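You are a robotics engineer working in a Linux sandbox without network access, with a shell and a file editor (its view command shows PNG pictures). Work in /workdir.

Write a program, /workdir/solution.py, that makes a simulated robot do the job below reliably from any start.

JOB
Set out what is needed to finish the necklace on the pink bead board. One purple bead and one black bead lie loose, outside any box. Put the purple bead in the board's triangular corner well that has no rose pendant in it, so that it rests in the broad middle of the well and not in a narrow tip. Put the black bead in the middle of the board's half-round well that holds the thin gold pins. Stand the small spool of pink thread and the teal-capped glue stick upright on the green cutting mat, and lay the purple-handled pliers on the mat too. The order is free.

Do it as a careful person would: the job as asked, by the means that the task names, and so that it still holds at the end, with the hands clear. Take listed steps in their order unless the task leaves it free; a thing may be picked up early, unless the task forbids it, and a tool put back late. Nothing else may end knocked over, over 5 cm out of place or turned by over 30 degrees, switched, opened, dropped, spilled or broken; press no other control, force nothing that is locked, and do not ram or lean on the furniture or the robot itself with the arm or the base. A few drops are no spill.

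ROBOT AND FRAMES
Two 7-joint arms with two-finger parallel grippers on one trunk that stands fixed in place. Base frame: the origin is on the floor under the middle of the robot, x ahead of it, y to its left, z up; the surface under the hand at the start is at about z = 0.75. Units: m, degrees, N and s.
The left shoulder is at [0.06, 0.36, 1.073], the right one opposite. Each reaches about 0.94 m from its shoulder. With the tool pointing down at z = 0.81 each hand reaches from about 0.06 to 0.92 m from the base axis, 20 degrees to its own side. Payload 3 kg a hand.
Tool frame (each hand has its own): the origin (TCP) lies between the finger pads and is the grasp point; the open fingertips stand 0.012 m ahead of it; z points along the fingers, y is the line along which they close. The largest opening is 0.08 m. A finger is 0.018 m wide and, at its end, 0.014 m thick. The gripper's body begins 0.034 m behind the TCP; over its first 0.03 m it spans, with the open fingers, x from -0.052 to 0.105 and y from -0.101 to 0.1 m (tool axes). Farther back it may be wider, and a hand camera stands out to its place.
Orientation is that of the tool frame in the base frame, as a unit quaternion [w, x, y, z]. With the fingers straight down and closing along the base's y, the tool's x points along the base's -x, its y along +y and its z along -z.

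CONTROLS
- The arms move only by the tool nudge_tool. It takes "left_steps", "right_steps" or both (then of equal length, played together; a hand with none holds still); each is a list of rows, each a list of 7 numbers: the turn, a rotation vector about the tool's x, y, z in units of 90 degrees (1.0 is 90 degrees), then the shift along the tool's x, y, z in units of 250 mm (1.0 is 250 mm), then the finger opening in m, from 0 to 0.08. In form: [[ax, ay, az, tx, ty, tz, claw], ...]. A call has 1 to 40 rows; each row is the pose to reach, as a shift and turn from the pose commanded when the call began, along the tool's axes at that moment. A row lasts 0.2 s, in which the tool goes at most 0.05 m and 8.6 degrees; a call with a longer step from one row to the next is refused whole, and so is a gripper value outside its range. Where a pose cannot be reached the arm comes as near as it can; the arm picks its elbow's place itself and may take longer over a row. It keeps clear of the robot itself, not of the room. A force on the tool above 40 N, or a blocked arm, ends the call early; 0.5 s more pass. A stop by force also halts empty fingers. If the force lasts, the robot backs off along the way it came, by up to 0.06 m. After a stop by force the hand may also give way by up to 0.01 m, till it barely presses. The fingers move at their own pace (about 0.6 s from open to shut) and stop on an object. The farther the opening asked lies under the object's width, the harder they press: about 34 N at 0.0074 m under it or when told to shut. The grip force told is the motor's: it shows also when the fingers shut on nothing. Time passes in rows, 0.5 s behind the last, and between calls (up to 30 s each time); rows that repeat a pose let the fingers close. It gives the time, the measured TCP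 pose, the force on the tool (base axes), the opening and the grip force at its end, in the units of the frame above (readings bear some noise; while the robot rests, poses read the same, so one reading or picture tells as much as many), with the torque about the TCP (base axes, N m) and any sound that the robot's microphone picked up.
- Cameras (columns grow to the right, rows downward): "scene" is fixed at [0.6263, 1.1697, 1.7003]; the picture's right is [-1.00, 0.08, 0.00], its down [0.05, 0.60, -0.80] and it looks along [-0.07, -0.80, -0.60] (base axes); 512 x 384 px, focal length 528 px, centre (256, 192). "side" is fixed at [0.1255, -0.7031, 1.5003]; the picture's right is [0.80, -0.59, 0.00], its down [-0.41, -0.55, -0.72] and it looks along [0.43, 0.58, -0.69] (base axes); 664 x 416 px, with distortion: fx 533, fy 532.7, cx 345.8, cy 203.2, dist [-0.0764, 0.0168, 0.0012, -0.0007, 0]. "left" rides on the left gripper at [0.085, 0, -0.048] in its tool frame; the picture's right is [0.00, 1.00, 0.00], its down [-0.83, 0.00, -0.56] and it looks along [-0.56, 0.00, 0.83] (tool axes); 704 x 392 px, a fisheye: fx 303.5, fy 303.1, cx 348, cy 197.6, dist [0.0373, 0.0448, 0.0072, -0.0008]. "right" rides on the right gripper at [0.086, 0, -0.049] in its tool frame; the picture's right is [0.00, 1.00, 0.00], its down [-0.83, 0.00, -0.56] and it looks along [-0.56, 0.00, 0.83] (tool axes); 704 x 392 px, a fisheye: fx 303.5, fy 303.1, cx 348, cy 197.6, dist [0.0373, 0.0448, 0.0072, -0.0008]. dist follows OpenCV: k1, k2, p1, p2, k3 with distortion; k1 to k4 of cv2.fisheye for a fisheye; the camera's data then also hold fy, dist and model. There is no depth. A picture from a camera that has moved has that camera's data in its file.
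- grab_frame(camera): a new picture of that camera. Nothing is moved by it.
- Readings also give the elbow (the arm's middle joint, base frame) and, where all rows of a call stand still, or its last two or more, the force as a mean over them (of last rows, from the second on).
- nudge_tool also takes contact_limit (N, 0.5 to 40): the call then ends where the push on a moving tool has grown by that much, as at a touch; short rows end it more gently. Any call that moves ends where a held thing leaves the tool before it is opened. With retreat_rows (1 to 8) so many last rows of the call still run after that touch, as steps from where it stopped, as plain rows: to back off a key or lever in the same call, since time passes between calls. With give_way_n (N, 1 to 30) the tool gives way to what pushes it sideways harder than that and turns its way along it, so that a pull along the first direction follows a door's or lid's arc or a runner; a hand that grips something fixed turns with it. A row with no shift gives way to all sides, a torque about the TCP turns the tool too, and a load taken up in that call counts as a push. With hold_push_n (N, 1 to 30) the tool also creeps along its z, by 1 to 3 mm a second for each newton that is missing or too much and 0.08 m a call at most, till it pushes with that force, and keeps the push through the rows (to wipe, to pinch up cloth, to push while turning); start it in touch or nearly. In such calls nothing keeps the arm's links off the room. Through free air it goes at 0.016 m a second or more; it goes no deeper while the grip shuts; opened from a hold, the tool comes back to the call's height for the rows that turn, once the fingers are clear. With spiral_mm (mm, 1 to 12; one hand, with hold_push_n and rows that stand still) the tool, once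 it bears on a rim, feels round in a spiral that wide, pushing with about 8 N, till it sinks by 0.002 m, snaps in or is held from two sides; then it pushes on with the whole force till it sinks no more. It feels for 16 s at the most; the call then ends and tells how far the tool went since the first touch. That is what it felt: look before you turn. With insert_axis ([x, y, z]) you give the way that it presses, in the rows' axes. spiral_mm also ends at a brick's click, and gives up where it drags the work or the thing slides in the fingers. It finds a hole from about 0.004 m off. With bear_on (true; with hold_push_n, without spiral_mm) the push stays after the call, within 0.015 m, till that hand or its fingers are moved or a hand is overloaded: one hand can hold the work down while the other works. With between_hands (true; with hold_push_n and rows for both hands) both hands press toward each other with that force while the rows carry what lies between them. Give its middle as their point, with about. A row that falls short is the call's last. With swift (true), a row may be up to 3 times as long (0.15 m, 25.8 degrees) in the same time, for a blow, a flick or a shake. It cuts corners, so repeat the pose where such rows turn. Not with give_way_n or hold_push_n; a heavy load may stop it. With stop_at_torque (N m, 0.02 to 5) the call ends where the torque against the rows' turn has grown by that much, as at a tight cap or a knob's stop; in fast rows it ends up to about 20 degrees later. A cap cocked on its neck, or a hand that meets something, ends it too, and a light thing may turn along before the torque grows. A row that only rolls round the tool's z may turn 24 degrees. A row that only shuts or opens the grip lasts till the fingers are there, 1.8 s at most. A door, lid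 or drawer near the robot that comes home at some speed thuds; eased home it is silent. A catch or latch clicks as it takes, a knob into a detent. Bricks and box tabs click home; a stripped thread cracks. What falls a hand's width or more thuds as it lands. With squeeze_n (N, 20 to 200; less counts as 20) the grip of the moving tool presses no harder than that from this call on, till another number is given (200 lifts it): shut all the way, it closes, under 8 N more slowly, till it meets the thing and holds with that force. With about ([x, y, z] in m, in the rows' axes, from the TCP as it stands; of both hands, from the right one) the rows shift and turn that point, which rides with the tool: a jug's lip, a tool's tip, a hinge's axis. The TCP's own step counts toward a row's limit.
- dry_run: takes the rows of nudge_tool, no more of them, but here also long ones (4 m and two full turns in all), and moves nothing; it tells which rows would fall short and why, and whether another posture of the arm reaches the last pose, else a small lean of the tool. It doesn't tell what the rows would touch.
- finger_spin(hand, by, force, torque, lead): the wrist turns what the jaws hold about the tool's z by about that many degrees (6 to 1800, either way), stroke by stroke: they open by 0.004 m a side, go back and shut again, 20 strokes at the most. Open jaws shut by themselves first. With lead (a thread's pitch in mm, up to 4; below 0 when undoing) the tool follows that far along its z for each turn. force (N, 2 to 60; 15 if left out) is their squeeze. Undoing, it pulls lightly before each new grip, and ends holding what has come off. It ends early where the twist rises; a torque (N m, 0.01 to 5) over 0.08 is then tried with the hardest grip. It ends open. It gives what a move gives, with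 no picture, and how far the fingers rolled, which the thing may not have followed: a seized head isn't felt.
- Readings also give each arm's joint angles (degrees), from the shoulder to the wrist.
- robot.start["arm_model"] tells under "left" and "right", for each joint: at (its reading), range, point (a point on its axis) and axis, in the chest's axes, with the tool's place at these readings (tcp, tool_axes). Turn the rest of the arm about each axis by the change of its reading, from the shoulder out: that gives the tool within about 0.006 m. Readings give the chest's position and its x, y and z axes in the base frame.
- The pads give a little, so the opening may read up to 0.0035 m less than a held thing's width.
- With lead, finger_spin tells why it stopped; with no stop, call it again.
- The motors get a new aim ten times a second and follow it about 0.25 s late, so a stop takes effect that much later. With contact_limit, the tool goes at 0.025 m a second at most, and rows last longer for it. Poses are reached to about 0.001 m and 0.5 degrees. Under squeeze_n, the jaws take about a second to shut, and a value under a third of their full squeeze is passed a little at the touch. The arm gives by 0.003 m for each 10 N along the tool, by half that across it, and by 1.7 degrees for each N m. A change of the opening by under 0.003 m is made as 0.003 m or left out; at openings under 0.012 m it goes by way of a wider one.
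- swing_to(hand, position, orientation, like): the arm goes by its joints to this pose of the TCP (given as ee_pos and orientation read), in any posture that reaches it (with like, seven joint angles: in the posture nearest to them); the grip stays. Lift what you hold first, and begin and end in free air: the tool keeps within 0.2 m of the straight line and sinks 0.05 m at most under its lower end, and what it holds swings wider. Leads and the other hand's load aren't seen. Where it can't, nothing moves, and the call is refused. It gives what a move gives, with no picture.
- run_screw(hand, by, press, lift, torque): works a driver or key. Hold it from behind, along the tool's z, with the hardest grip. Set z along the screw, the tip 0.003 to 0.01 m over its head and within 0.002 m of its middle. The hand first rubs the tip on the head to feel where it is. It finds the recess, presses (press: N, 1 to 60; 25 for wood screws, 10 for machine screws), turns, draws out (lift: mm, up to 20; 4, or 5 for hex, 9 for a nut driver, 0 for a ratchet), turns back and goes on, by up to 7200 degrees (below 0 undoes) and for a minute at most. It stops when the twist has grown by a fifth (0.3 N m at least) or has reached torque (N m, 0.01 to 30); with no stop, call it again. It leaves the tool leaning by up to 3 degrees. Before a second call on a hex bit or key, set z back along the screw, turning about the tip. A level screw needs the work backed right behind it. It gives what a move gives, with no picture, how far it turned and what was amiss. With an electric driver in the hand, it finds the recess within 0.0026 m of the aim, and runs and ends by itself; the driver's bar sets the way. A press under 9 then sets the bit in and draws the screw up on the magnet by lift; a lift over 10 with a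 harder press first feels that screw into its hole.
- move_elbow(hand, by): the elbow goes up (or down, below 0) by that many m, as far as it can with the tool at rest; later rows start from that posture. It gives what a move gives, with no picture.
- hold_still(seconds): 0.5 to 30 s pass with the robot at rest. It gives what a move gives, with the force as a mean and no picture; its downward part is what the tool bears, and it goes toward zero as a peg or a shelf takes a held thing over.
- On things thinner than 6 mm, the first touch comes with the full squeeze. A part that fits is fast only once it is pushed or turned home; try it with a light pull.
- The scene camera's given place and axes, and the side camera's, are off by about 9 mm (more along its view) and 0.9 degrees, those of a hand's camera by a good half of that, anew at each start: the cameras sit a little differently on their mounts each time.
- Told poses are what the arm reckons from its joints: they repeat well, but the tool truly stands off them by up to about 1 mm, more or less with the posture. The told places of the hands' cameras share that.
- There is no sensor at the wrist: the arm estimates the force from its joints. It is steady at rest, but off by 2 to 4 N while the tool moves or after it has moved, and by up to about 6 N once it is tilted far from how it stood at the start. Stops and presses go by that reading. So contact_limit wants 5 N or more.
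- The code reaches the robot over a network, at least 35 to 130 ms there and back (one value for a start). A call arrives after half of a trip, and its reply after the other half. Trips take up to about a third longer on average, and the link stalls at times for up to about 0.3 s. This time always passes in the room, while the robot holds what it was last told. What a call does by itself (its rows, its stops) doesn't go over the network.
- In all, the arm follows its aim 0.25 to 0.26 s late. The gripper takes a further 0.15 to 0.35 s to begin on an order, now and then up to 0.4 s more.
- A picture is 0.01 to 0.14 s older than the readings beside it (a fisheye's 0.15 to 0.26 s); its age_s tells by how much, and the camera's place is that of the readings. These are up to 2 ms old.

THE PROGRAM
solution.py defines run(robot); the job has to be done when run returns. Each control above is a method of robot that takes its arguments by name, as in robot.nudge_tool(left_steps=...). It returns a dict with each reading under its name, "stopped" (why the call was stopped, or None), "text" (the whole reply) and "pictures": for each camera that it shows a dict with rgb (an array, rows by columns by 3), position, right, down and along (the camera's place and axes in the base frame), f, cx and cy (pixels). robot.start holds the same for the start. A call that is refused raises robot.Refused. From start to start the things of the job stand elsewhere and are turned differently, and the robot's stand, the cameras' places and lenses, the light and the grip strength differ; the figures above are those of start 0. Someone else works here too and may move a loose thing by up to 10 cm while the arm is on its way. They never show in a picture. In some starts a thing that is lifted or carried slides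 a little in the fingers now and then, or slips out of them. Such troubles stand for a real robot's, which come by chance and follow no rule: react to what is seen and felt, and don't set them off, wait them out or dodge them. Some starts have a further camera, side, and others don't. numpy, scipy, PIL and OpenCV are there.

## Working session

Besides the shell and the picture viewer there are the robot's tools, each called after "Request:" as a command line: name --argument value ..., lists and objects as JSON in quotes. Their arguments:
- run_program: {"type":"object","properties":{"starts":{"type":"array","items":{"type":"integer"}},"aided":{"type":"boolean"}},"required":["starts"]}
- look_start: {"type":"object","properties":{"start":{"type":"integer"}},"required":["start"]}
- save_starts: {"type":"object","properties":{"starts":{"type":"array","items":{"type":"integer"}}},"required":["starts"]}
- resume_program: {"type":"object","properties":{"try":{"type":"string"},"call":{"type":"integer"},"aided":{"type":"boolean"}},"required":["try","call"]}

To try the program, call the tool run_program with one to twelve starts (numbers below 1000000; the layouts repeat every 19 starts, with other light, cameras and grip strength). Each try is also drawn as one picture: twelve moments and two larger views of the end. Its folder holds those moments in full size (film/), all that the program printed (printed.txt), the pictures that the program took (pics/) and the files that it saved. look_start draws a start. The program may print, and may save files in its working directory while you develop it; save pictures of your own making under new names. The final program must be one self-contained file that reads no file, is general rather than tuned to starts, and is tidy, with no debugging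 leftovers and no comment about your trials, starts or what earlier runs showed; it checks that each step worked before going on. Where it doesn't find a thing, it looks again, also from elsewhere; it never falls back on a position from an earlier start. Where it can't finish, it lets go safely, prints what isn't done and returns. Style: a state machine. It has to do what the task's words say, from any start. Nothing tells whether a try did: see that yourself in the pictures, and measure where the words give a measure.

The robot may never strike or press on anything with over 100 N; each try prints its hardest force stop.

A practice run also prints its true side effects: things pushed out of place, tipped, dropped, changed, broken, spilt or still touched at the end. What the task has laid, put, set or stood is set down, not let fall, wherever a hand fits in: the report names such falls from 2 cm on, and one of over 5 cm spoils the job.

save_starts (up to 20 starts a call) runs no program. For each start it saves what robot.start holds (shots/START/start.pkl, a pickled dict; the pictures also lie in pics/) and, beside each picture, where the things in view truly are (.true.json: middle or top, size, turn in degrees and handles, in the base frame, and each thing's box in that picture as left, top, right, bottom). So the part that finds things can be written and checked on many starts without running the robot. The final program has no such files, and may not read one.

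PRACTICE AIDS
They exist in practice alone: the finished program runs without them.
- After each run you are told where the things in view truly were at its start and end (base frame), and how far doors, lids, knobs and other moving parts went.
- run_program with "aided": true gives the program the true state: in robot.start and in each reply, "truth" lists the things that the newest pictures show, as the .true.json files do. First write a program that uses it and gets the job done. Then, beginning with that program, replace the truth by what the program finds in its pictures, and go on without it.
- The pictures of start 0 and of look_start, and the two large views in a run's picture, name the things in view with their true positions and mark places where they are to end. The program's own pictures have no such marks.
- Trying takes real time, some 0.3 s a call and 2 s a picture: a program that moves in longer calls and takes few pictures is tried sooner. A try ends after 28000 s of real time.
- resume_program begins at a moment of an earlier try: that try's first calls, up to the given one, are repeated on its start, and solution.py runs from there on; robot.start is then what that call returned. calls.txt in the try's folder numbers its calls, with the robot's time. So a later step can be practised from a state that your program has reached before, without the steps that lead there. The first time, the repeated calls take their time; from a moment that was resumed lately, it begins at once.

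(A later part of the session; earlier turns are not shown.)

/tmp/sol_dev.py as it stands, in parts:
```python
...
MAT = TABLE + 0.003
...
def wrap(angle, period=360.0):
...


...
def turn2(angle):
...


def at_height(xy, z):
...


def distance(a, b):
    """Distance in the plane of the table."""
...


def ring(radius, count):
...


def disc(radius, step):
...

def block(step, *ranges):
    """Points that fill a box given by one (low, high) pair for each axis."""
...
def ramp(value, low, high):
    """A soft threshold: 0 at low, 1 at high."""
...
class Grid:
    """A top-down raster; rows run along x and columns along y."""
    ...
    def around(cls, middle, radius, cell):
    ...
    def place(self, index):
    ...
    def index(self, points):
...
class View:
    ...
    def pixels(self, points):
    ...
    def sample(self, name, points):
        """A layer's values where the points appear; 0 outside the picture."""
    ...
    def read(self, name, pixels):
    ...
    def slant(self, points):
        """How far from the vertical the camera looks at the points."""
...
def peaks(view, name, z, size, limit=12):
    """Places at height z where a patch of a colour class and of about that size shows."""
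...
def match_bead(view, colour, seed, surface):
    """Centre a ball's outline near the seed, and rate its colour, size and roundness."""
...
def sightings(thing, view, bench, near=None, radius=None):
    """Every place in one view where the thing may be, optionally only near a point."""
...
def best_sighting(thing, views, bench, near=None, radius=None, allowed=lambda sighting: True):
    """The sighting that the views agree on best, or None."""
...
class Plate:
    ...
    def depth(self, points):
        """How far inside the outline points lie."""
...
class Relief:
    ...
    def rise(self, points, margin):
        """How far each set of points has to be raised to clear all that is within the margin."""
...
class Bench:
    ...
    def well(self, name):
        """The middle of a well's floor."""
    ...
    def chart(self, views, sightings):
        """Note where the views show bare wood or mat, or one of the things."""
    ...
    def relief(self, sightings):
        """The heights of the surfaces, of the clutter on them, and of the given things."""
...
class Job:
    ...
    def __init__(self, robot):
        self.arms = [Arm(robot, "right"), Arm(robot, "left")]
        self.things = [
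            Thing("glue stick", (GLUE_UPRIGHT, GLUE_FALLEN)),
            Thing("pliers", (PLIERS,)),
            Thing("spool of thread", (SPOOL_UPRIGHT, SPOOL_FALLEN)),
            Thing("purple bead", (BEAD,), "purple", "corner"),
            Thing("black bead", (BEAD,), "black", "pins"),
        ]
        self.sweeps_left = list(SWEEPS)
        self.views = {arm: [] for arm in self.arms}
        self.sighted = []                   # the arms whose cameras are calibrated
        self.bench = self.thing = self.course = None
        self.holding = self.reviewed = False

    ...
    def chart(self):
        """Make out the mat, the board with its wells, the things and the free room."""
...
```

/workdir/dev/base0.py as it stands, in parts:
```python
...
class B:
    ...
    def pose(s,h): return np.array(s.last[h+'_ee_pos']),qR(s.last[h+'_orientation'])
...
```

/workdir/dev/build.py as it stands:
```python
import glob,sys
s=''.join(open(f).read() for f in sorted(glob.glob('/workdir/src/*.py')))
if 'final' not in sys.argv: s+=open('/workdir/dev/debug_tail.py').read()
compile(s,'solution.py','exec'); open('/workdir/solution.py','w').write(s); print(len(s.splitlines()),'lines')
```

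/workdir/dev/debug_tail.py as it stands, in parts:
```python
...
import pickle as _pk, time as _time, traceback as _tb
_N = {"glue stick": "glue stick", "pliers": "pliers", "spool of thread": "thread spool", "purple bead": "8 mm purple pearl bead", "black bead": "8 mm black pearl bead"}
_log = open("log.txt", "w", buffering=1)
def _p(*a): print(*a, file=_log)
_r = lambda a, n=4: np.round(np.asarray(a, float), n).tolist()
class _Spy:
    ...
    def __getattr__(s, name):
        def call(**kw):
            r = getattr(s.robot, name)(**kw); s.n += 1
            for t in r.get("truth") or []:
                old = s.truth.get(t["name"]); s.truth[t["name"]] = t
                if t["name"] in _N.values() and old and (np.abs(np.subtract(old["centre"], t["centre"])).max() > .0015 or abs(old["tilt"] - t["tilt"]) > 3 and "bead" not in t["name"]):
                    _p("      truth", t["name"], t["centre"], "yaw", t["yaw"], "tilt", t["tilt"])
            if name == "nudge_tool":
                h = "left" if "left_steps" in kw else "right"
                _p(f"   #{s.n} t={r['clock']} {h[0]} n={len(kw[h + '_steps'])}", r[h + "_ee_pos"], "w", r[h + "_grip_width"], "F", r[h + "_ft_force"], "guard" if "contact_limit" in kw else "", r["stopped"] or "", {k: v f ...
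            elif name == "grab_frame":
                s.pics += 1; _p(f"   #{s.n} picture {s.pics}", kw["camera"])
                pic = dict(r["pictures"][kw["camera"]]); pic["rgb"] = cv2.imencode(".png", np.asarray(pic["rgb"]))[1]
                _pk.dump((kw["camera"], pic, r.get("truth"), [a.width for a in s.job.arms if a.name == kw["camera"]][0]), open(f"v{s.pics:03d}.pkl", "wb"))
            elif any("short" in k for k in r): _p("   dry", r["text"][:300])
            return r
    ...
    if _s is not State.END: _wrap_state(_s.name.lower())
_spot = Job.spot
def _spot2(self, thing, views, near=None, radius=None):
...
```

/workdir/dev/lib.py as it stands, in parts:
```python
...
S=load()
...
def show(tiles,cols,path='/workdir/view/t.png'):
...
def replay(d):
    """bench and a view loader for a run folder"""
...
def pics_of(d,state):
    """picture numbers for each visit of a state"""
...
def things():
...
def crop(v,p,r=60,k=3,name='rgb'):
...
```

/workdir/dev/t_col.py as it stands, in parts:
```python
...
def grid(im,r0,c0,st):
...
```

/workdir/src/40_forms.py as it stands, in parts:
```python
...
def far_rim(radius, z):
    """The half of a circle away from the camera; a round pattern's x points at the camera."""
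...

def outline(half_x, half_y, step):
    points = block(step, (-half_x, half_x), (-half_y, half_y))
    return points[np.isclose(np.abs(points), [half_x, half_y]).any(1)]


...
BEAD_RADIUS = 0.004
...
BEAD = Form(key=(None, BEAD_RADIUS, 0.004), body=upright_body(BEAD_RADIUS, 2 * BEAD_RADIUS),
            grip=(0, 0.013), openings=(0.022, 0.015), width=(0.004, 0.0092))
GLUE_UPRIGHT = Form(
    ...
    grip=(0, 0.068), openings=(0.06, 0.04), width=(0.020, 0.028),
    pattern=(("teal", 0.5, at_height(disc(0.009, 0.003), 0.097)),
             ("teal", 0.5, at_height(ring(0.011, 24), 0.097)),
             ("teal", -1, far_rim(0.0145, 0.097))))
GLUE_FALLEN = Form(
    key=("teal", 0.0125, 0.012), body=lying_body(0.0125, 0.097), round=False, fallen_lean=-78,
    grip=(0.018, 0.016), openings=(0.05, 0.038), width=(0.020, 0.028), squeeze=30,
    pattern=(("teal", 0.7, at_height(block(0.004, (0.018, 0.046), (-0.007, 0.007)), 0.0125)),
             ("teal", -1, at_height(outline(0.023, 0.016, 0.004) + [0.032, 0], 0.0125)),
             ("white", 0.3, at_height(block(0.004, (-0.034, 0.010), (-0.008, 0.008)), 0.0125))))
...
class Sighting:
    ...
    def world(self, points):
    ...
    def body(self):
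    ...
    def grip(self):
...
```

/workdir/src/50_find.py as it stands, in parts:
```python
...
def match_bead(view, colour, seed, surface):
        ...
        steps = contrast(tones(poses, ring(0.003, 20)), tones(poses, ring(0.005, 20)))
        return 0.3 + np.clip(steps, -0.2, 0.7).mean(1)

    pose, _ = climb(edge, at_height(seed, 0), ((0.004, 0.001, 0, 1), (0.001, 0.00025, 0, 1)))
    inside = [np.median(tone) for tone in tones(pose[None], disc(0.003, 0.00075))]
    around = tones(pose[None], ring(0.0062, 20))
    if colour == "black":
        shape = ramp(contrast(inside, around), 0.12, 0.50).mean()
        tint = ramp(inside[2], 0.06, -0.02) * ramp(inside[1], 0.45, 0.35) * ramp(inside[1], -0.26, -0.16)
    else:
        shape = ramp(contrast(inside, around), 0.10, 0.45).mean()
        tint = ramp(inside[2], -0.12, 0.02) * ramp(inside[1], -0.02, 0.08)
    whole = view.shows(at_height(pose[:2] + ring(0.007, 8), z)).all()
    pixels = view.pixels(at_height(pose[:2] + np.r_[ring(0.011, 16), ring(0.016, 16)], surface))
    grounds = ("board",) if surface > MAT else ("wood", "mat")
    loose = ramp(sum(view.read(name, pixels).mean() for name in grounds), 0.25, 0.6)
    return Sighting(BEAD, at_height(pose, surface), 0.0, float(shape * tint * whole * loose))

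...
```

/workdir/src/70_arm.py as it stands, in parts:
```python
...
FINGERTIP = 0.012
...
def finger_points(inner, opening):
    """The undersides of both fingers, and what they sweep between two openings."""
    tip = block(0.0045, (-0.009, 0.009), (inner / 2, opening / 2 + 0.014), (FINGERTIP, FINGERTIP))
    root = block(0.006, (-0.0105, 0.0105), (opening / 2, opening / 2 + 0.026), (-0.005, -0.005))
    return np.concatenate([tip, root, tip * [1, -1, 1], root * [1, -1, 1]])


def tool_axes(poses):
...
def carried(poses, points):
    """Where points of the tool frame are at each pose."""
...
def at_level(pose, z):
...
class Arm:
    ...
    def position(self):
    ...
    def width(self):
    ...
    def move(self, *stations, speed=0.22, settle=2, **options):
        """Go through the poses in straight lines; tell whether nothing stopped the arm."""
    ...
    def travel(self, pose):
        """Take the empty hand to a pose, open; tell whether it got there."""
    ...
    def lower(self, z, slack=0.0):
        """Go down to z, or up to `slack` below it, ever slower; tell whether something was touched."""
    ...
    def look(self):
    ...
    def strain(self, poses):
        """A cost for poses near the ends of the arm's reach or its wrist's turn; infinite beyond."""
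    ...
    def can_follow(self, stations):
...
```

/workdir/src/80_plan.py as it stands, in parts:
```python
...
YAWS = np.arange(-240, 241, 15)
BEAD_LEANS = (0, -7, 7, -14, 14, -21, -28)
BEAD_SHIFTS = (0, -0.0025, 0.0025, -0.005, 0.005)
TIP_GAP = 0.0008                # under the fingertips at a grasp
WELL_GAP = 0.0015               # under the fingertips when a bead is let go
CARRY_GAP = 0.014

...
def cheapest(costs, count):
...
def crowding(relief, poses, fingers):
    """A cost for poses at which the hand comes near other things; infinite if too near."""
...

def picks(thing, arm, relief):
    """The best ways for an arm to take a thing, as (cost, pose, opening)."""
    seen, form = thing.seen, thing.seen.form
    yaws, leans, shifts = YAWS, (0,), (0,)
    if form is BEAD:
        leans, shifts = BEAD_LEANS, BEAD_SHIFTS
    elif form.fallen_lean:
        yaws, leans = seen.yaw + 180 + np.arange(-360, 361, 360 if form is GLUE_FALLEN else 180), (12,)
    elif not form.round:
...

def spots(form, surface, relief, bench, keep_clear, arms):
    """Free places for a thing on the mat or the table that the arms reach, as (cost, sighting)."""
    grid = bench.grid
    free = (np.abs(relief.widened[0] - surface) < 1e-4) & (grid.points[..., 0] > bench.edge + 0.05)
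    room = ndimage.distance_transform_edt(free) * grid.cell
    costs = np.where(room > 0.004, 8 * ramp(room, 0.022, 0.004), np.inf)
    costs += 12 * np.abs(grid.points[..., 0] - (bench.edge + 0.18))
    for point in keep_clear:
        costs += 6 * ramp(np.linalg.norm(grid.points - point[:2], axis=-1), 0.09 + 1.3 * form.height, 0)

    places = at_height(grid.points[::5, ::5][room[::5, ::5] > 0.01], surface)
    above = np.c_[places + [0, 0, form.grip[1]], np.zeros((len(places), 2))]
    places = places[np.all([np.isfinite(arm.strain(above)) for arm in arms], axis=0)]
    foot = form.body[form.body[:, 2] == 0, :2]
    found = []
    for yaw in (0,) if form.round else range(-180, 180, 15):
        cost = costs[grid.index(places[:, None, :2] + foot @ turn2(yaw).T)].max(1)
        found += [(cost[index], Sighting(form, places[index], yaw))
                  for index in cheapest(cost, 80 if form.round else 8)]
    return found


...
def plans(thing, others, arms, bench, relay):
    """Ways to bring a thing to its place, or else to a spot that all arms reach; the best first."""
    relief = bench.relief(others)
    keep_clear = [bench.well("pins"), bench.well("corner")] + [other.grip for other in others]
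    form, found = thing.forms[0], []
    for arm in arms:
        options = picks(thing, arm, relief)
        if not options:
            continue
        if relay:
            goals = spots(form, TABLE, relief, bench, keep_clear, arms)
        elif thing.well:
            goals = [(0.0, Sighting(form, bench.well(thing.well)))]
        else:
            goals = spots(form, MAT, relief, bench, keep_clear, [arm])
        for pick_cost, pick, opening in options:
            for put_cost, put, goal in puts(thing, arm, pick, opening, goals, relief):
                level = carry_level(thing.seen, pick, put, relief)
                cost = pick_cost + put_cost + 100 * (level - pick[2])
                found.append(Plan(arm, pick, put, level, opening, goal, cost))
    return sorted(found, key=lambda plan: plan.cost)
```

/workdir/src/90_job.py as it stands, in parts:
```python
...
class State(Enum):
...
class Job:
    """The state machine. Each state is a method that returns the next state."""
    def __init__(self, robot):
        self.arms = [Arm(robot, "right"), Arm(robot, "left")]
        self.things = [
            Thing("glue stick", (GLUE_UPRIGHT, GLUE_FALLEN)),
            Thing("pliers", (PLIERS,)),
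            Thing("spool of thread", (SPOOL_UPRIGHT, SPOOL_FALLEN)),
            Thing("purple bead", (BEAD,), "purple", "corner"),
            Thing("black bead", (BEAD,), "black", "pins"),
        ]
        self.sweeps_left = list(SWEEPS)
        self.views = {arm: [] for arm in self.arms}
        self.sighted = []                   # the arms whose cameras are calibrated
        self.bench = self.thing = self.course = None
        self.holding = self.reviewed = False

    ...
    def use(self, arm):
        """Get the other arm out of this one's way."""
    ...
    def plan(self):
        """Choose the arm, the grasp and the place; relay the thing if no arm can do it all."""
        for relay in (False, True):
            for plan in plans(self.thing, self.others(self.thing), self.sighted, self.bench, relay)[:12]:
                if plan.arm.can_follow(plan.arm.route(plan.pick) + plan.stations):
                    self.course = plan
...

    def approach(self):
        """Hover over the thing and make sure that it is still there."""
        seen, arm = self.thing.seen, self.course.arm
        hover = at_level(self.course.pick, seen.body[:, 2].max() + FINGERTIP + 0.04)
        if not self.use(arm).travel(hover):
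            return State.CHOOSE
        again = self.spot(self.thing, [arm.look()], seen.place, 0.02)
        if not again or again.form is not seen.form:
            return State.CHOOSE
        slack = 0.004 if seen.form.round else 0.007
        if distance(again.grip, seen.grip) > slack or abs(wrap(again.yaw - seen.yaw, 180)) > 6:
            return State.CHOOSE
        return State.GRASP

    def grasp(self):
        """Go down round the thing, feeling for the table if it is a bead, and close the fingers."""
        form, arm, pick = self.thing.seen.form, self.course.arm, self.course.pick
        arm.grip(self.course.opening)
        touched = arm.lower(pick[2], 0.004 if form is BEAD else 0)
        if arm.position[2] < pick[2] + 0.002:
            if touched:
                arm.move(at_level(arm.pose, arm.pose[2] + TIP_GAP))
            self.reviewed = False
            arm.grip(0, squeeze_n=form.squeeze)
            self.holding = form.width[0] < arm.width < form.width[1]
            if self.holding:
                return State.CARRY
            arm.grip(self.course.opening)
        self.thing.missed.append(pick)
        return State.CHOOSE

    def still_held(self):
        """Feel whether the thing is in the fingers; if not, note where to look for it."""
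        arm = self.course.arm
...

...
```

View /workdir/view/t.png

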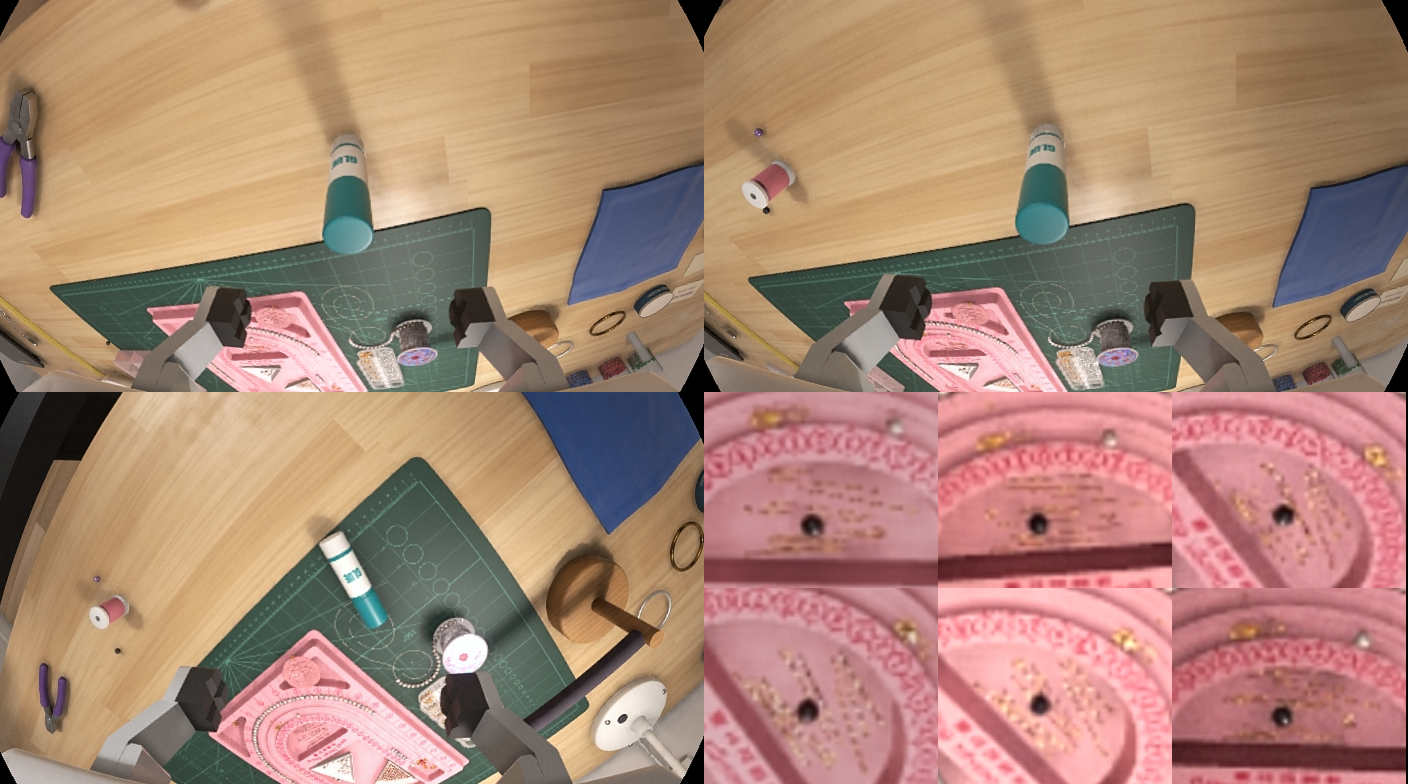

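```bash
cd /workdir && cat > /tmp/a.py <<'E'
import sys; sys.path.insert(0,'/workdir/dev')
from lib import *
tiles=[];T=things()
for d in ('006_start0','006_start1','006_start2','006_start14'):
    b,view=replay(d); v=view(pics_of(d,'APPROACH glue')[0][0]); c=np.array(v.truth['glue stick']['centre']); 
    p=S.at_height(c,.83)
    for name in ('rgb','teal','white'):
        im=crop(v,p,70,2,name); im=np.dstack([im]*3) if im.ndim==2 else im
        for z in (.847,.814,.75):
            for q in v.pixels(S.at_height(c[:2]+S.ring(.0125,24),z)): cv2.circle(im,tuple(np.round((q-v.pixels(p)+70)*2).astype(int)),1,(255,0,0),-1)
        tiles.append(im)
    print(d,[(T['g'].forms.index(s.form),np.round((s.place[:2]-c[:2])*1000,1),round(s.score,2)) for s in S.sightings(T['g'],v,b)], np.round(v.sample('red',S.at_height(c[:2]+S.ring(.008,6),.847)),2),np.round(v.sample('blue',S.at_height(c[:2]+S.ring(.008,6),.847)),2))
show(tiles,6)
for d in ('006_start2','006_start14','006_start1'):
    b,view=replay(d)
    for n in pics_of(d,'CHECK black')[0][:2]:
        v=view(n); c=np.array(v.truth['8 mm black pearl bead']['centre']); s=S.match_bead(v,'black',c,S.WELL_FLOOR); P=S.at_height(s.place[:2]+S.disc(.003,.00075),.759)
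        R=S.at_height(s.place[:2]+np.r_[S.ring(.011,16),S.ring(.016,16)],.755)
        print(d,n,round(s.score,2),'lev',np.median(v.sample('level',P)).round(),'red',np.median(v.sample('red',P)).round(2),'bl',np.median(v.sample('blue',P)-.3*v.sample('red',P)).round(2),'board',v.sample('board',R).mean().round(2),'seed',min(S.distance(p,c) for p in S.peaks(v,'shade',.754,.004,150)))
E
python /tmp/a.py
```

```text
006_start0 [(0, array([-5. , -1.8]), 0.42), (1, array([ 6.7, -1.6]), 0.7)] [-0.34 -0.28 -0.37 -0.51 -0.56 -0.49] [0.01 0.01 0.01 0.02 0.02 0.02]
006_start1 [(0, array([-14.7,  -2.1]), 0.46), (1, array([4.8, 0.3]), 0.74)] [-0.18 -0.22 -0.31 -0.38 -0.39 -0.29] [0.01 0.01 0.02 0.02 0.02 0.02]
006_start2 [(0, array([-4.5,  0.8]), 0.71), (1, array([56.9, 11.4]), 0.57)] [-0.38 -0.35 -0.45 -0.59 -0.64 -0.57] [0.01 0.02 0.02 0.03 0.03 0.02]
006_start14 [(0, array([-11.2,  -1.8]), 0.42), (1, array([ 5.7, -1.8]), 0.7)] [-0.27 -0.24 -0.35 -0.48 -0.51 -0.41] [-0.01 -0.01  0.    0.02  0.01  0.  ]
006_start2 40 0.44 lev 51.0 red 0.41 bl -0.11 board 0.92 seed 0.005847544172127219
006_start2 41 0.0 lev 50.0 red 0.48 bl -0.15 board 0.96 seed 0.002874154959867821
006_start14 42 0.0 lev 47.0 red 0.48 bl -0.11 board 0.89 seed 0.00621009949530967
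006_start14 43 0.0 lev 63.0 red 0.46 bl -0.09 board 0.94 seed 0.003243157616088491Traceback (most recent call last):
  File "/tmp/a.py", line 17, in <module>
    v=view(n); c=np.array(v.truth['8 mm black pearl bead']['centre']); s=S.match_bead(v,'black',c,S.WELL_FLOOR); P=S.at_height(s.place[:2]+S.disc(.003,.00075),.759)
                          ~~~~~~~^^^^^^^^^^^^^^^^^^^^^^^^^
KeyError: '8 mm black pearl bead'
```

View /workdir/view/t.png

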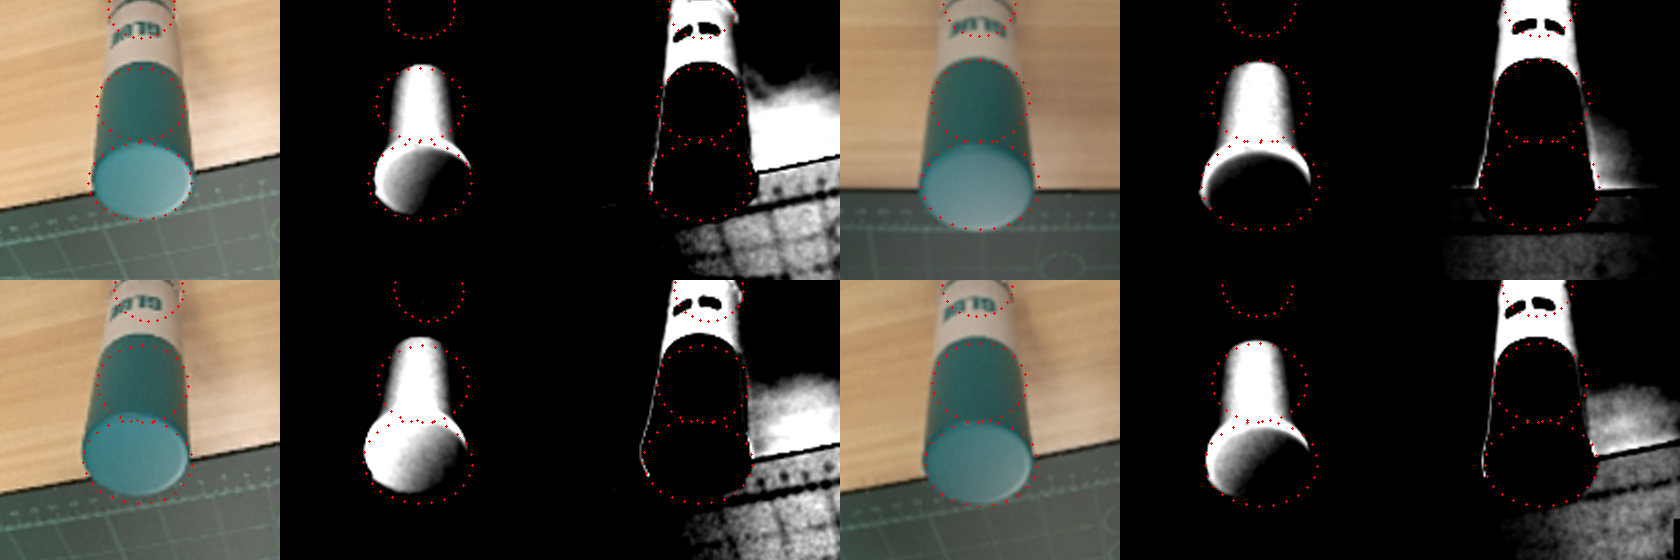

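```bash
cd /workdir && python - <<'E'
p='src/40_forms.py'; s=open(p).read()
s=s.replace('''def outline(''','''def near_side(radius, spread, low, high):
    """A patch of an upright cylinder's wall that faces the camera."""
    angle, z = block(0.25, (-np.radians(spread), np.radians(spread)), (0, 1)).T
    return np.c_[radius * np.cos(angle), radius * np.sin(angle), low + z * (high - low)]


def outline(''')
s=s.replace('''    pattern=(("teal", 0.5, at_height(disc(0.009, 0.003), 0.097)),
             ("teal", 0.5, at_height(ring(0.011, 24), 0.097)),
             ("teal", -1, far_rim(0.0145, 0.097))))
''','''    pattern=(("teal", 0.4, near_side(0.012, 55, 0.066, 0.094)),
             ("teal", 0.3, near_side(0.0115, 95, 0.096, 0.097)),
             ("teal", 0.2, at_height(ring(0.0105, 24), 0.097)),
             ("teal", -0.7, far_rim(0.0145, 0.097)),
             ("teal", -0.3, near_side(0.0125, 35, 0.054, 0.061)),
             ("white", 0.1, near_side(0.0125, 35, 0.054, 0.061))))
''')
open(p,'w').write(s)
p='src/50_find.py'; s=open(p).read()
s=s.replace('''        tint = ramp(inside[2], 0.06, -0.02) * ramp(inside[1], 0.45, 0.35) * ramp(inside[1], -0.26, -0.16)
''','''        reddest = 0.6 if surface > MAT else 0.35        # it mirrors what it lies on
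        tint = (ramp(inside[2], 0.06, -0.02) * ramp(inside[1], -0.26, -0.16)
                * ramp(inside[1], reddest + 0.1, reddest))
''')
open(p,'w').write(s)
E
cat > /tmp/a.py <<'E'
import sys; sys.path.insert(0,'/workdir/dev')
from lib import *
T=things()
f=lambda th,L,c:[(th.forms.index(s.form),*np.round((s.place[:2]-c[:2])*1000,1).tolist(),round(s.score,2)) for s in L]
for d in ('006_start0','006_start1','006_start2','006_start14'):
    b,view=replay(d)
    for n in pics_of(d,'FIND glue')[0]+pics_of(d,'APPROACH glue')[0]+[7,8,9,12]:
        v=view(n)
        if 'glue stick' in v.truth: c=np.array(v.truth['glue stick']['centre']); print(d,n,round(v.slant(S.at_height(c,.847))),f(T['g'],S.sightings(T['g'],v,b),c))
for d in ('006_start2','006_start14','006_start1'):
    b,view=replay(d)
    for n in pics_of(d,'CHECK black')[0][:2]:
        print(d,n,f(T['bb'],S.sightings(T['bb'],view(n),b),b.well('pins')),f(T['pb'],S.sightings(T['pb'],view(n),b),b.well('corner')))
E
python /tmp/a.py; grep -A9 'FIND black' runs/006_start0/log.txt | grep spot | head -3
```

```text
006_start0 15 24 [(0, 7.8, -7.5, 0.65), (1, 1.2, -5.2, 0.73)]
006_start0 16 24 [(0, 10.4, 3.8, 0.62), (1, 3.4, 2.2, 0.76)]
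006_start0 17 42 [(0, -0.7, 1.1, 0.62), (1, 6.7, -1.6, 0.7)]
006_start0 7 46 [(0, -1.0, 1.2, 0.63), (1, 26.1, -42.0, 0.68)]
006_start0 8 39 [(0, -0.3, 0.3, 0.68), (1, 20.0, 22.2, 0.72)]
006_start0 9 39 [(0, -1.3, 0.1, 0.77), (1, -12.7, 31.0, 0.71)]
006_start0 12 36 [(0, -1.0, 0.8, 0.72), (1, -8.5, -22.2, 0.75)]
006_start1 15 22 [(0, 8.7, -7.5, 0.64), (1, 2.4, -2.5, 0.72)]
006_start1 16 23 [(0, 9.9, 3.6, 0.62), (1, 3.3, 0.4, 0.72)]
006_start1 17 41 [(0, 0.3, -0.6, 0.62), (1, 4.8, 0.3, 0.74)]
006_start1 7 47 []
006_start1 8 49 []
006_start1 9 46 [(0, 0.5, -1.3, 0.63), (1, -6.6, 49.7, 0.68)]
006_start1 12 27 [(0, -3.7, -12.7, 0.59), (1, 0.7, -9.8, 0.79)]
006_start2 15 22 [(0, 4.2, -8.0, 0.66), (1, -4.3, -2.5, 0.71)]
006_start2 16 23 [(0, 7.6, 1.8, 0.64), (1, -2.6, 1.7, 0.73)]
006_start2 17 40 [(0, -2.5, 0.3, 0.65), (1, 56.9, 11.4, 0.57)]
006_start2 7 47 [(0, -2.7, 1.2, 0.65), (1, 25.0, -46.8, 0.68)]
006_start2 8 38 [(0, -3.1, -0.6, 0.7), (1, 16.1, 19.6, 0.74)]
006_start2 9 40 [(0, -2.2, -1.6, 0.69), (1, -12.2, 26.5, 0.72)]
006_start2 12 38 [(0, -1.8, 0.5, 0.61), (1, -5.2, -12.3, 0.74)]
006_start14 15 23 [(0, 6.8, -8.6, 0.65), (1, -1.8, -5.7, 0.71)]
006_start14 16 24 [(0, 9.7, 2.4, 0.61), (1, 3.0, -0.1, 0.73)]
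006_start14 17 41 [(0, -1.0, -0.3, 0.63), (1, 5.7, -1.8, 0.7)]
006_start14 7 57 []
006_start14 8 48 []
006_start14 9 29 [(0, 0.3, 13.0, 0.59), (1, -1.9, 12.5, 0.79)]
006_start14 12 41 [(0, -0.1, -0.6, 0.58), (1, 0.4, -41.1, 0.72)]
006_start2 40 [(0, 45.1, 8.0, 0.7), (0, 3.9, -2.9, 1.0), (0, -99.2, 99.1, 0.61), (0, -56.1, 73.3, 0.73)] [(0, 2.7, -0.6, 1.0)]
006_start2 41 [(0, -77.3, -53.0, 0.42), (0, -35.6, -99.8, 0.45), (0, -161.1, 184.4, 0.48), (0, -79.3, 37.8, 0.69), (0, 6.4, -176.1, 0.51), (0, 17.7, -47.3, 0.48), (0, 181.0, -46.3, 0.47), (0, 43.9, -24.3, 0.56), (0, 182.7, -113.9, 0.8), (0, -47.9, -115.0, 0.72), (0, 119.0, 2.4, 0.41), (0, -59.4, -115.0, 0.74), (0, -85.2, -115.1, 0.76), (0, -73.5, -115.1, 0.74), (0, 3.6, -2.7, 1.0), (0, -19.7, -114.7, 0.74), (0, 25.2, -114.4, 0.73), (0, 4.1, -114.5, 0.71), (0, 38.9, -114.4, 0.73), (0, -16.0, -85.1, 0.45), (0, 67.0, -114.3, 0.71), (0, 59.9, -47.8, 0.46), (0, 104.1, -114.0, 0.69), (0, 87.7, -114.2, 0.7), (0, 122.7, -114.2, 0.7)] [(0, 2.4, 0.1, 1.0)]
006_start14 42 [(0, -83.2, 45.9, 0.53), (0, -37.4, 94.2, 0.71), (0, 42.5, 7.8, 0.67), (0, 3.0, -6.4, 1.0), (0, -56.6, 76.6, 0.73), (0, 92.4, 44.8, 0.77), (0, 43.4, 45.1, 0.62), (0, -101.3, 100.9, 0.55), (0, 75.9, -20.6, 0.5)] [(0, -0.8, -1.5, 1.0)]
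006_start14 43 [(0, -35.7, -97.5, 0.52), (0, -81.4, 37.5, 0.68), (0, -88.4, -115.9, 0.71), (0, -71.1, -115.9, 0.68), (0, -30.5, -115.8, 0.67), (0, -35.5, -115.9, 0.69), (0, 15.4, -48.0, 0.66), (0, 15.0, 6.6, 0.51), (0, 35.1, -115.5, 0.69), (0, 8.0, -115.7, 0.67), (0, 15.2, -11.0, 0.47), (0, 169.0, -115.4, 0.63), (0, 42.3, -22.2, 0.5), (0, 61.4, -115.7, 0.63), (0, 95.0, -115.6, 0.64), (0, 2.4, -6.3, 1.0), (0, 117.2, 0.0, 0.44), (0, 71.0, -97.0, 0.45), (0, 127.3, -115.4, 0.6)] [(0, -1.3, -0.6, 1.0)]
006_start1 42 [(0, -38.4, -98.5, 0.43), (0, -81.0, 39.3, 0.67), (0, -77.4, -114.5, 0.66), (0, -50.3, -114.4, 0.66), (0, 178.0, -81.0, 0.46), (0, -31.4, -114.4, 0.67), (0, -8.7, -114.3, 0.67), (0, -63.5, -114.5, 0.65), (0, 37.6, -114.0, 0.67), (0, 9.1, -114.2, 0.66), (0, 181.6, -113.5, 0.76), (0, 15.9, -46.2, 0.72), (0, 179.2, -45.4, 0.48), (0, -81.0, -93.9, 0.45), (0, 1.5, -1.6, 1.0), (0, 111.5, -113.9, 0.58), (0, 106.2, 24.5, 0.43), (0, 50.5, -93.7, 0.42), (0, 63.5, -45.4, 0.41)] [(0, 0.0, 0.8, 1.0)]
006_start1 43 [(0, -82.8, 42.0, 0.68), (0, -38.3, 95.4, 0.65), (0, 41.8, 8.1, 0.75), (0, 2.2, -2.4, 1.0), (0, -57.2, 77.8, 0.67), (0, 75.4, -19.9, 0.48), (0, -102.2, 101.8, 0.49)] [(0, 0.7, -0.2, 1.0)]
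  spot black bead 2 views: (0, [0.6972, -0.2676, 0.75], 0.0, 0.95) err [-0.8, -0.6]
  spot black bead 2 views: (0, [0.6973, -0.268, 0.75], 0.0, 0.99) err [-0.7, -1.0]
  spot black bead 2 views: (0, [0.6975, -0.2679, 0.75], 0.0, 0.94) err [-0.5, -0.9]
```

```bash
cd /workdir && cat > /tmp/b.py <<'E'
import sys; sys.path.insert(0,'/workdir/dev')
from lib import *
T=things(); d='006_start0'; b,view=replay(d); V=[view(n) for n in pics_of(d,'FIND black')[0]]
s=S.best_sighting(T['bb'],V,b,np.array([.7,-.27]),.1); print(s.place, b.mat.depth(s.place)); b.chart(V,[s]); r=b.relief([])
g=S.Grid.around(s.place,.06,.0003); P=S.at_height(g.points,.753)
h=r.widened[0][b.grid.index(P)]
im=cv2.applyColorMap(np.clip(np.sqrt(np.maximum(h-.75,0)/.12)*255,0,255).astype(np.uint8),cv2.COLORMAP_TURBO)[:,:,::-1]
show([V[0].sample('rgb',P)[::-1,::-1],V[1].sample('rgb',P)[::-1,::-1],im[::-1,::-1],V[0].sample('bare',P)[::-1,::-1]*255],4)
E
python /tmp/b.py
```

```text
[ 0.69721258 -0.26759247  0.75      ] -0.006643969845398723
```

View /workdir/view/t.png

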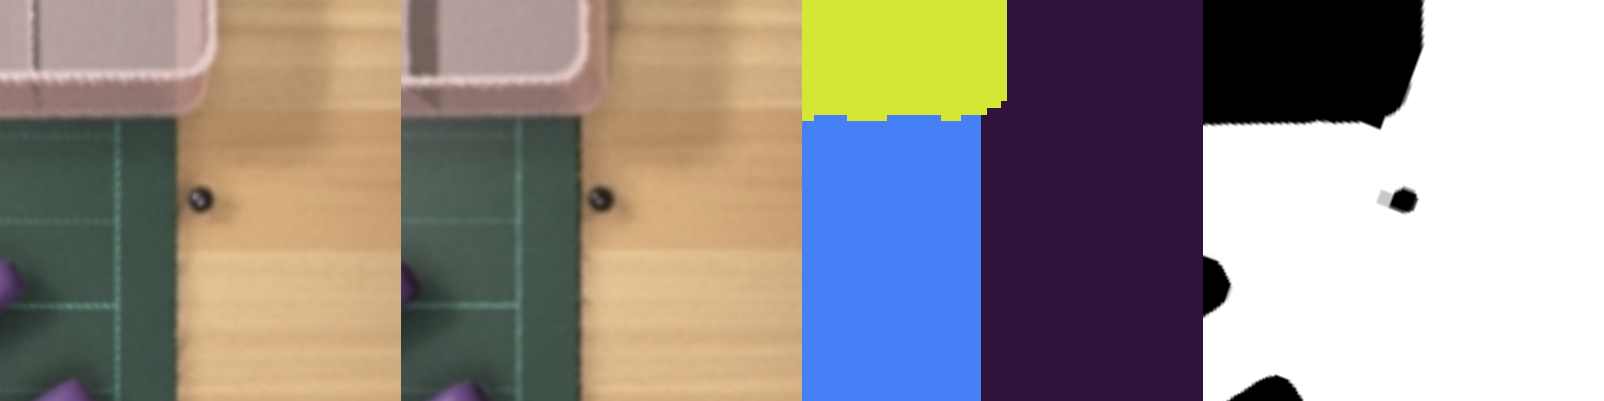

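```bash
cd /workdir && python - <<'E'
p='src/40_forms.py'; s=open(p).read()
i=s.index('def near_side'); j=s.index('def outline(')
s=s[:i]+s[j:]
i=s.index('    pattern=(("teal", 0.4, near_side'); j=s.index('GLUE_FALLEN = ')
s=s[:i]+'''    pattern=(("teal", 0.5, at_height(disc(0.009, 0.003), 0.097)),
             ("teal", 0.5, at_height(ring(0.011, 24), 0.097)),
             ("teal", -1, far_rim(0.0145, 0.097))))
'''+s[j:]
open(p,'w').write(s)

p='src/70_arm.py'; s=open(p).read()
s=s.replace('''    root = block(0.006, (-0.0105, 0.0105), (opening / 2, opening / 2 + 0.026), (-0.005, -0.005))
    return np.concatenate([tip, root, tip * [1, -1, 1], root * [1, -1, 1]])
''','''    flank = block(0.007, (-0.0105, 0.0105), (0, 0), (-0.022, 0.005))
    flank[:, 1] = opening / 2 + np.interp(flank[:, 2], (-0.022, FINGERTIP), (0.026, 0.014))
    return np.concatenate([tip, flank, tip * [1, -1, 1], flank * [1, -1, 1]])
''')
open(p,'w').write(s)

p='src/80_plan.py'; s=open(p).read()
i=s.index('def picks('); j=s.index('def spots(')
s=s[:i]+'''def picks(thing, arm, relief, shallow):
    """The best ways for an arm to take a thing, as (cost, pose, opening).

    With `shallow`, a bead may be pinched by the very tips, as over the edge of the mat.
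    """
    seen, form = thing.seen, thing.seen.form
    yaws, leans, shifts = YAWS, (0,), (0,)
    if form is BEAD:
        leans, shifts = BEAD_LEANS, BEAD_SHIFTS
    elif form.fallen_lean:
        yaws, leans = seen.yaw + 180 + np.arange(-360, 361, 360 if form is GLUE_FALLEN else 180), (12,)
    elif not form.round:
        yaws = seen.yaw + np.arange(-360, 361, 180)
    found = []
    for rank, opening in enumerate(form.openings):
        poses = np.array([np.r_[seen.grip + np.r_[turn2(yaw) @ [shift, 0], 0], yaw, lean]
                          for yaw, lean, shift in itertools.product(yaws, leans, shifts)])
        fingers = finger_points(form.width[1], opening)
        cost = arm.strain(poses) + 1.5 * rank + np.abs(poses[:, 4]) / 10
        poses[:, 2] += np.clip(relief.rise(carried(poses, fingers), 0.002) + TIP_GAP, 0, 0.005)
        if form is BEAD:
            centre = np.einsum("ni,nij->nj", seen.world([0, 0, BEAD_RADIUS]) - poses[:, :3], tool_axes(poses))
            depth = FINGERTIP - centre[:, 2]
            cost += 1500 * (BEAD_RADIUS - depth) + 400 * np.abs(centre[:, 0])
            cost[(depth < (0.0004 if shallow else 0.002)) | (np.abs(centre[:, 0]) > 0.006)] = np.inf
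        else:
            cost += 1000 * (poses[:, 2] - seen.grip[2])
        for missed in thing.missed:
            cost += 2.0 * (np.abs(wrap(poses[:, 3] - missed[3], 180)) < 20)
        cost += crowding(relief, poses, fingers)
        found += [(cost[index], poses[index], opening) for index in cheapest(cost, 2)]
    return sorted(found, key=lambda option: option[0])[:3]


'''+s[j:]
s=s.replace("TIP_GAP = 0.0008 ","TIP_GAP = 0.0004 ").replace("CARRY_GAP = 0.014","CARRY_GAP = 0.035").replace("options = picks(thing, arm, relief)","options = picks(thing, arm, relief, shallow=relay)")
s=s.replace("cost = pick_cost + put_cost + 100 * (level - pick[2])","cost = pick_cost + put_cost + 100 * (level - pick[2]) + 3 * distance(arm.pose, pick)")
s=s.replace("    keep_clear = [bench.well(\"pins\"), bench.well(\"corner\")] + [other.grip for other in others]","    keep_clear = [bench.well(\"pins\"), bench.well(\"corner\")] + [other.grip for other in others]")
open(p,'w').write(s)

p='src/40_forms.py'; s=open(p).read()
s=s.replace("grip=(0, 0.013), openings","grip=(0, 0.012), openings")
open(p,'w').write(s)

p='src/90_job.py'; s=open(p).read()
s=s.replace("if plan.arm.can_follow(","if self.use(plan.arm).can_follow(")
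i=s.index('    def approach('); j=s.index('    def still_held(')
s=s[:i]+'''    def approach(self):
        """Hover over the thing and make sure that it is still there."""
        seen, arm = self.thing.seen, self.course.arm
        hover = at_level(self.course.pick, seen.body[:, 2].max() + FINGERTIP + 0.05)
        if not arm.travel(np.r_[hover[:4], -15]):
            return State.CHOOSE
        views = [arm.look()]
        slack = 0.004 if seen.form.round else 0.007
        there = any(again.form is seen.form and distance(again.grip, seen.grip) < slack
                    and abs(wrap(again.yaw - seen.yaw, 180)) < 6
                    for again in sightings(self.thing, views[0], self.bench, seen.place, 0.02))
        found_there_anew = self.doubted is not None and distance(self.doubted, seen.place) < 0.002
        self.doubted = None if there else seen.place
        if not (there or found_there_anew):
            return State.CHOOSE
        arm.opening = self.course.opening
        return State.GRASP if arm.move(hover, settle=3) else State.CHOOSE

    def grasp(self):
        """Go down round the thing, feeling for the table if it is a bead, and close the fingers."""
        form, arm, pick = self.thing.seen.form, self.course.arm, self.course.pick
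        arm.lower(pick[2], 0.004 if form is BEAD else 0)
        if arm.position[2] < pick[2] + 0.002:
            self.reviewed = False
            arm.grip(0, squeeze_n=form.squeeze)
            self.holding = form.width[0] < arm.width < form.width[1]
            if self.holding:
                return State.CARRY
            arm.grip(self.course.opening)
        self.thing.missed.append(pick)
        return State.CHOOSE

'''+s[j:]
s=s.replace("self.bench = self.thing = self.course = None","self.bench = self.thing = self.course = self.doubted = None")
s=s.replace("arm.move(at_level(arm.pose, arm.pose[2] + TIP_GAP))\n        arm.grip(BEAD","arm.move(at_level(arm.pose, arm.pose[2] + WELL_GAP))\n        arm.grip(BEAD")
s=s.replace("        views = [arm.look()]\n        slack","        view = arm.look()\n        slack").replace("sightings(self.thing, views[0], self.bench","sightings(self.thing, view, self.bench")
open(p,'w').write(s)

p='dev/debug_tail.py'; s=open(p).read()
s=s.replace('''            elif name == "grab_frame":''','''                j = s.job
                if j.holding and j.course.arm.name == h and _N[j.thing.name] in s.truth:
                    t = s.truth[_N[j.thing.name]]; A = Rotation.from_quat(np.roll(r[h + "_orientation"], -1)).as_matrix()
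                    fresh = any(x["name"] == t["name"] for x in r.get("truth") or [])
                    rel = (np.array(t["centre"]) - r[h + "_ee_pos"]) @ A * 1000
                    if fresh: _p("      inhand", j.thing.name, _r(rel, 1), "tilt", t["tilt"])
            elif name == "grab_frame":''')
s=s.replace('''_spot = Job.spot''','''_carry = Job.carry
def _carry2(self):
    self.course.arm.look(); out = _carry(self)
    if out is State.SET_DOWN: self.course.arm.look()
    return out
Job.carry = _carry2
_spot = Job.spot''')
open(p,'w').write(s)
E
cat > dev/brief.py <<'E'
import sys,glob,re
for d in sorted(glob.glob(f'/workdir/runs/{sys.argv[1]}_start*'),key=lambda d:int(d.split('start')[-1])):
    print('==',d.split('/')[-1],open(d+'/printed.txt').read().strip().replace('\n',' | '))
    L=open(d+'/log.txt').read().splitlines(); state='';rel=None;prev=None
    exp={'SURVEY':'CHART','CHART':'CHOOSE','FIND':'PLAN','PLAN':'APPROACH','APPROACH':'GRASP','GRASP':'CARRY','CARRY':'SET_DOWN','SET_DOWN':'CHECK','CHECK':'CHOOSE','REVIEW':'CHOOSE','FINISH':'END'}
    for i,l in enumerate(L):
        if l[0]!=' ':
            state=l; 
            if l.startswith('GRASP'): rel=None
            if 'Error' in l or l.startswith('PUT_BACK'): print('  ',l)
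        elif l.startswith('  ->'):
            s=state.split()[0]
            if s in exp and l.split()[1]!=exp[s]: print(f'   L{i}',state,l.strip())
        elif 'inhand' in l:
            v=eval(re.search(r'\[.*\]',l).group())
            if rel and max(abs(a-b) for a,b in zip(v,rel[0]))>2.2 and not ('bead' in l and state.startswith('SET') and 'guard' not in L[i-1]): print(f'   L{i}',state,'slide',rel[0],rel[1],'->',v,l.split()[-1])
            rel=(v,l.split()[-1])
        elif 'truth' in l and state.split()[0] not in('GRASP','CARRY','SET_DOWN','PUT_BACK'): print(f'   L{i}',state,l.strip())
        elif 'stopped' in l and 'as much as was asked' not in l or 'sound' in l: print(f'   L{i}',state,l.strip()[:260])
        elif l.startswith('  spot') and (' None' in l or 'err' in l and max(map(abs,eval(l.split('err')[1])))>3.5): print(f'   L{i}',state,l.strip())
        elif l.startswith('   dry'): print(f'   L{i}',l.strip()[:150])
E
cd dev && python build.py && python t_plan.py 3 8 | cut -c1-160
```

```text
1474 lines
start 3 [0.8  0.05]
   glue s  left [0.51, 0.248, 0.818, -15.0, 0.0] [0.63, 0.27, 0.821, -15.0, 0.0] lift 0.038 0.06 cost 6.3 0.4s
   pliers  right [0.707, -0.35, 0.764, 80.64, 0.0] [0.727, -0.15, 0.768, 15.0, 0.0] lift 0.075 0.072 cost 15.6 0.2s
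   spool   left [0.567, 0.056, 0.776, -30.0, 0.0] [0.62, 0.12, 0.779, -15.0, 0.0] lift 0.038 0.056 cost 9.3 0.4s
   purple  right [0.525, -0.153, 0.762, 30.0, 0.0] [0.694, -0.044, 0.779, 30.0, 0.0] lift 0.051 0.022 cost 12.2 0.4s
   black   right [0.632, -0.285, 0.762, 90.0, 0.0] [0.761, 0.041, 0.772, 15.0, 14.0] lift 0.056 0.022 cost 16.1 0.4s
start 8 [0.8 0.1]
   glue s  left [0.509, 0.299, 0.818, 0.0, 0.0] [0.63, 0.37, 0.821, 0.0, 0.0] lift 0.038 0.06 cost 6.2 0.3s
   pliers  right [0.372, -0.097, 0.764, 81.0, 0.0] [0.703, -0.111, 0.768, 30.0, 0.0] lift 0.051 0.072 cost 11.6 0.3s
   spool   left [0.568, 0.149, 0.776, -30.0, 0.0] [0.63, 0.24, 0.779, -30.0, 0.0] lift 0.038 0.056 cost 7.6 0.4s
   purple  right [0.519, -0.139, 0.762, 30.0, 0.0] [0.693, 0.007, 0.779, 30.0, 0.0] lift 0.051 0.022 cost 11.8 0.4s
   black   right [0.674, -0.246, 0.762, 60.0, 0.0] [0.758, 0.092, 0.772, 180.0, -21.0] lift 0.057 0.022 cost 19.1 0.4s
```

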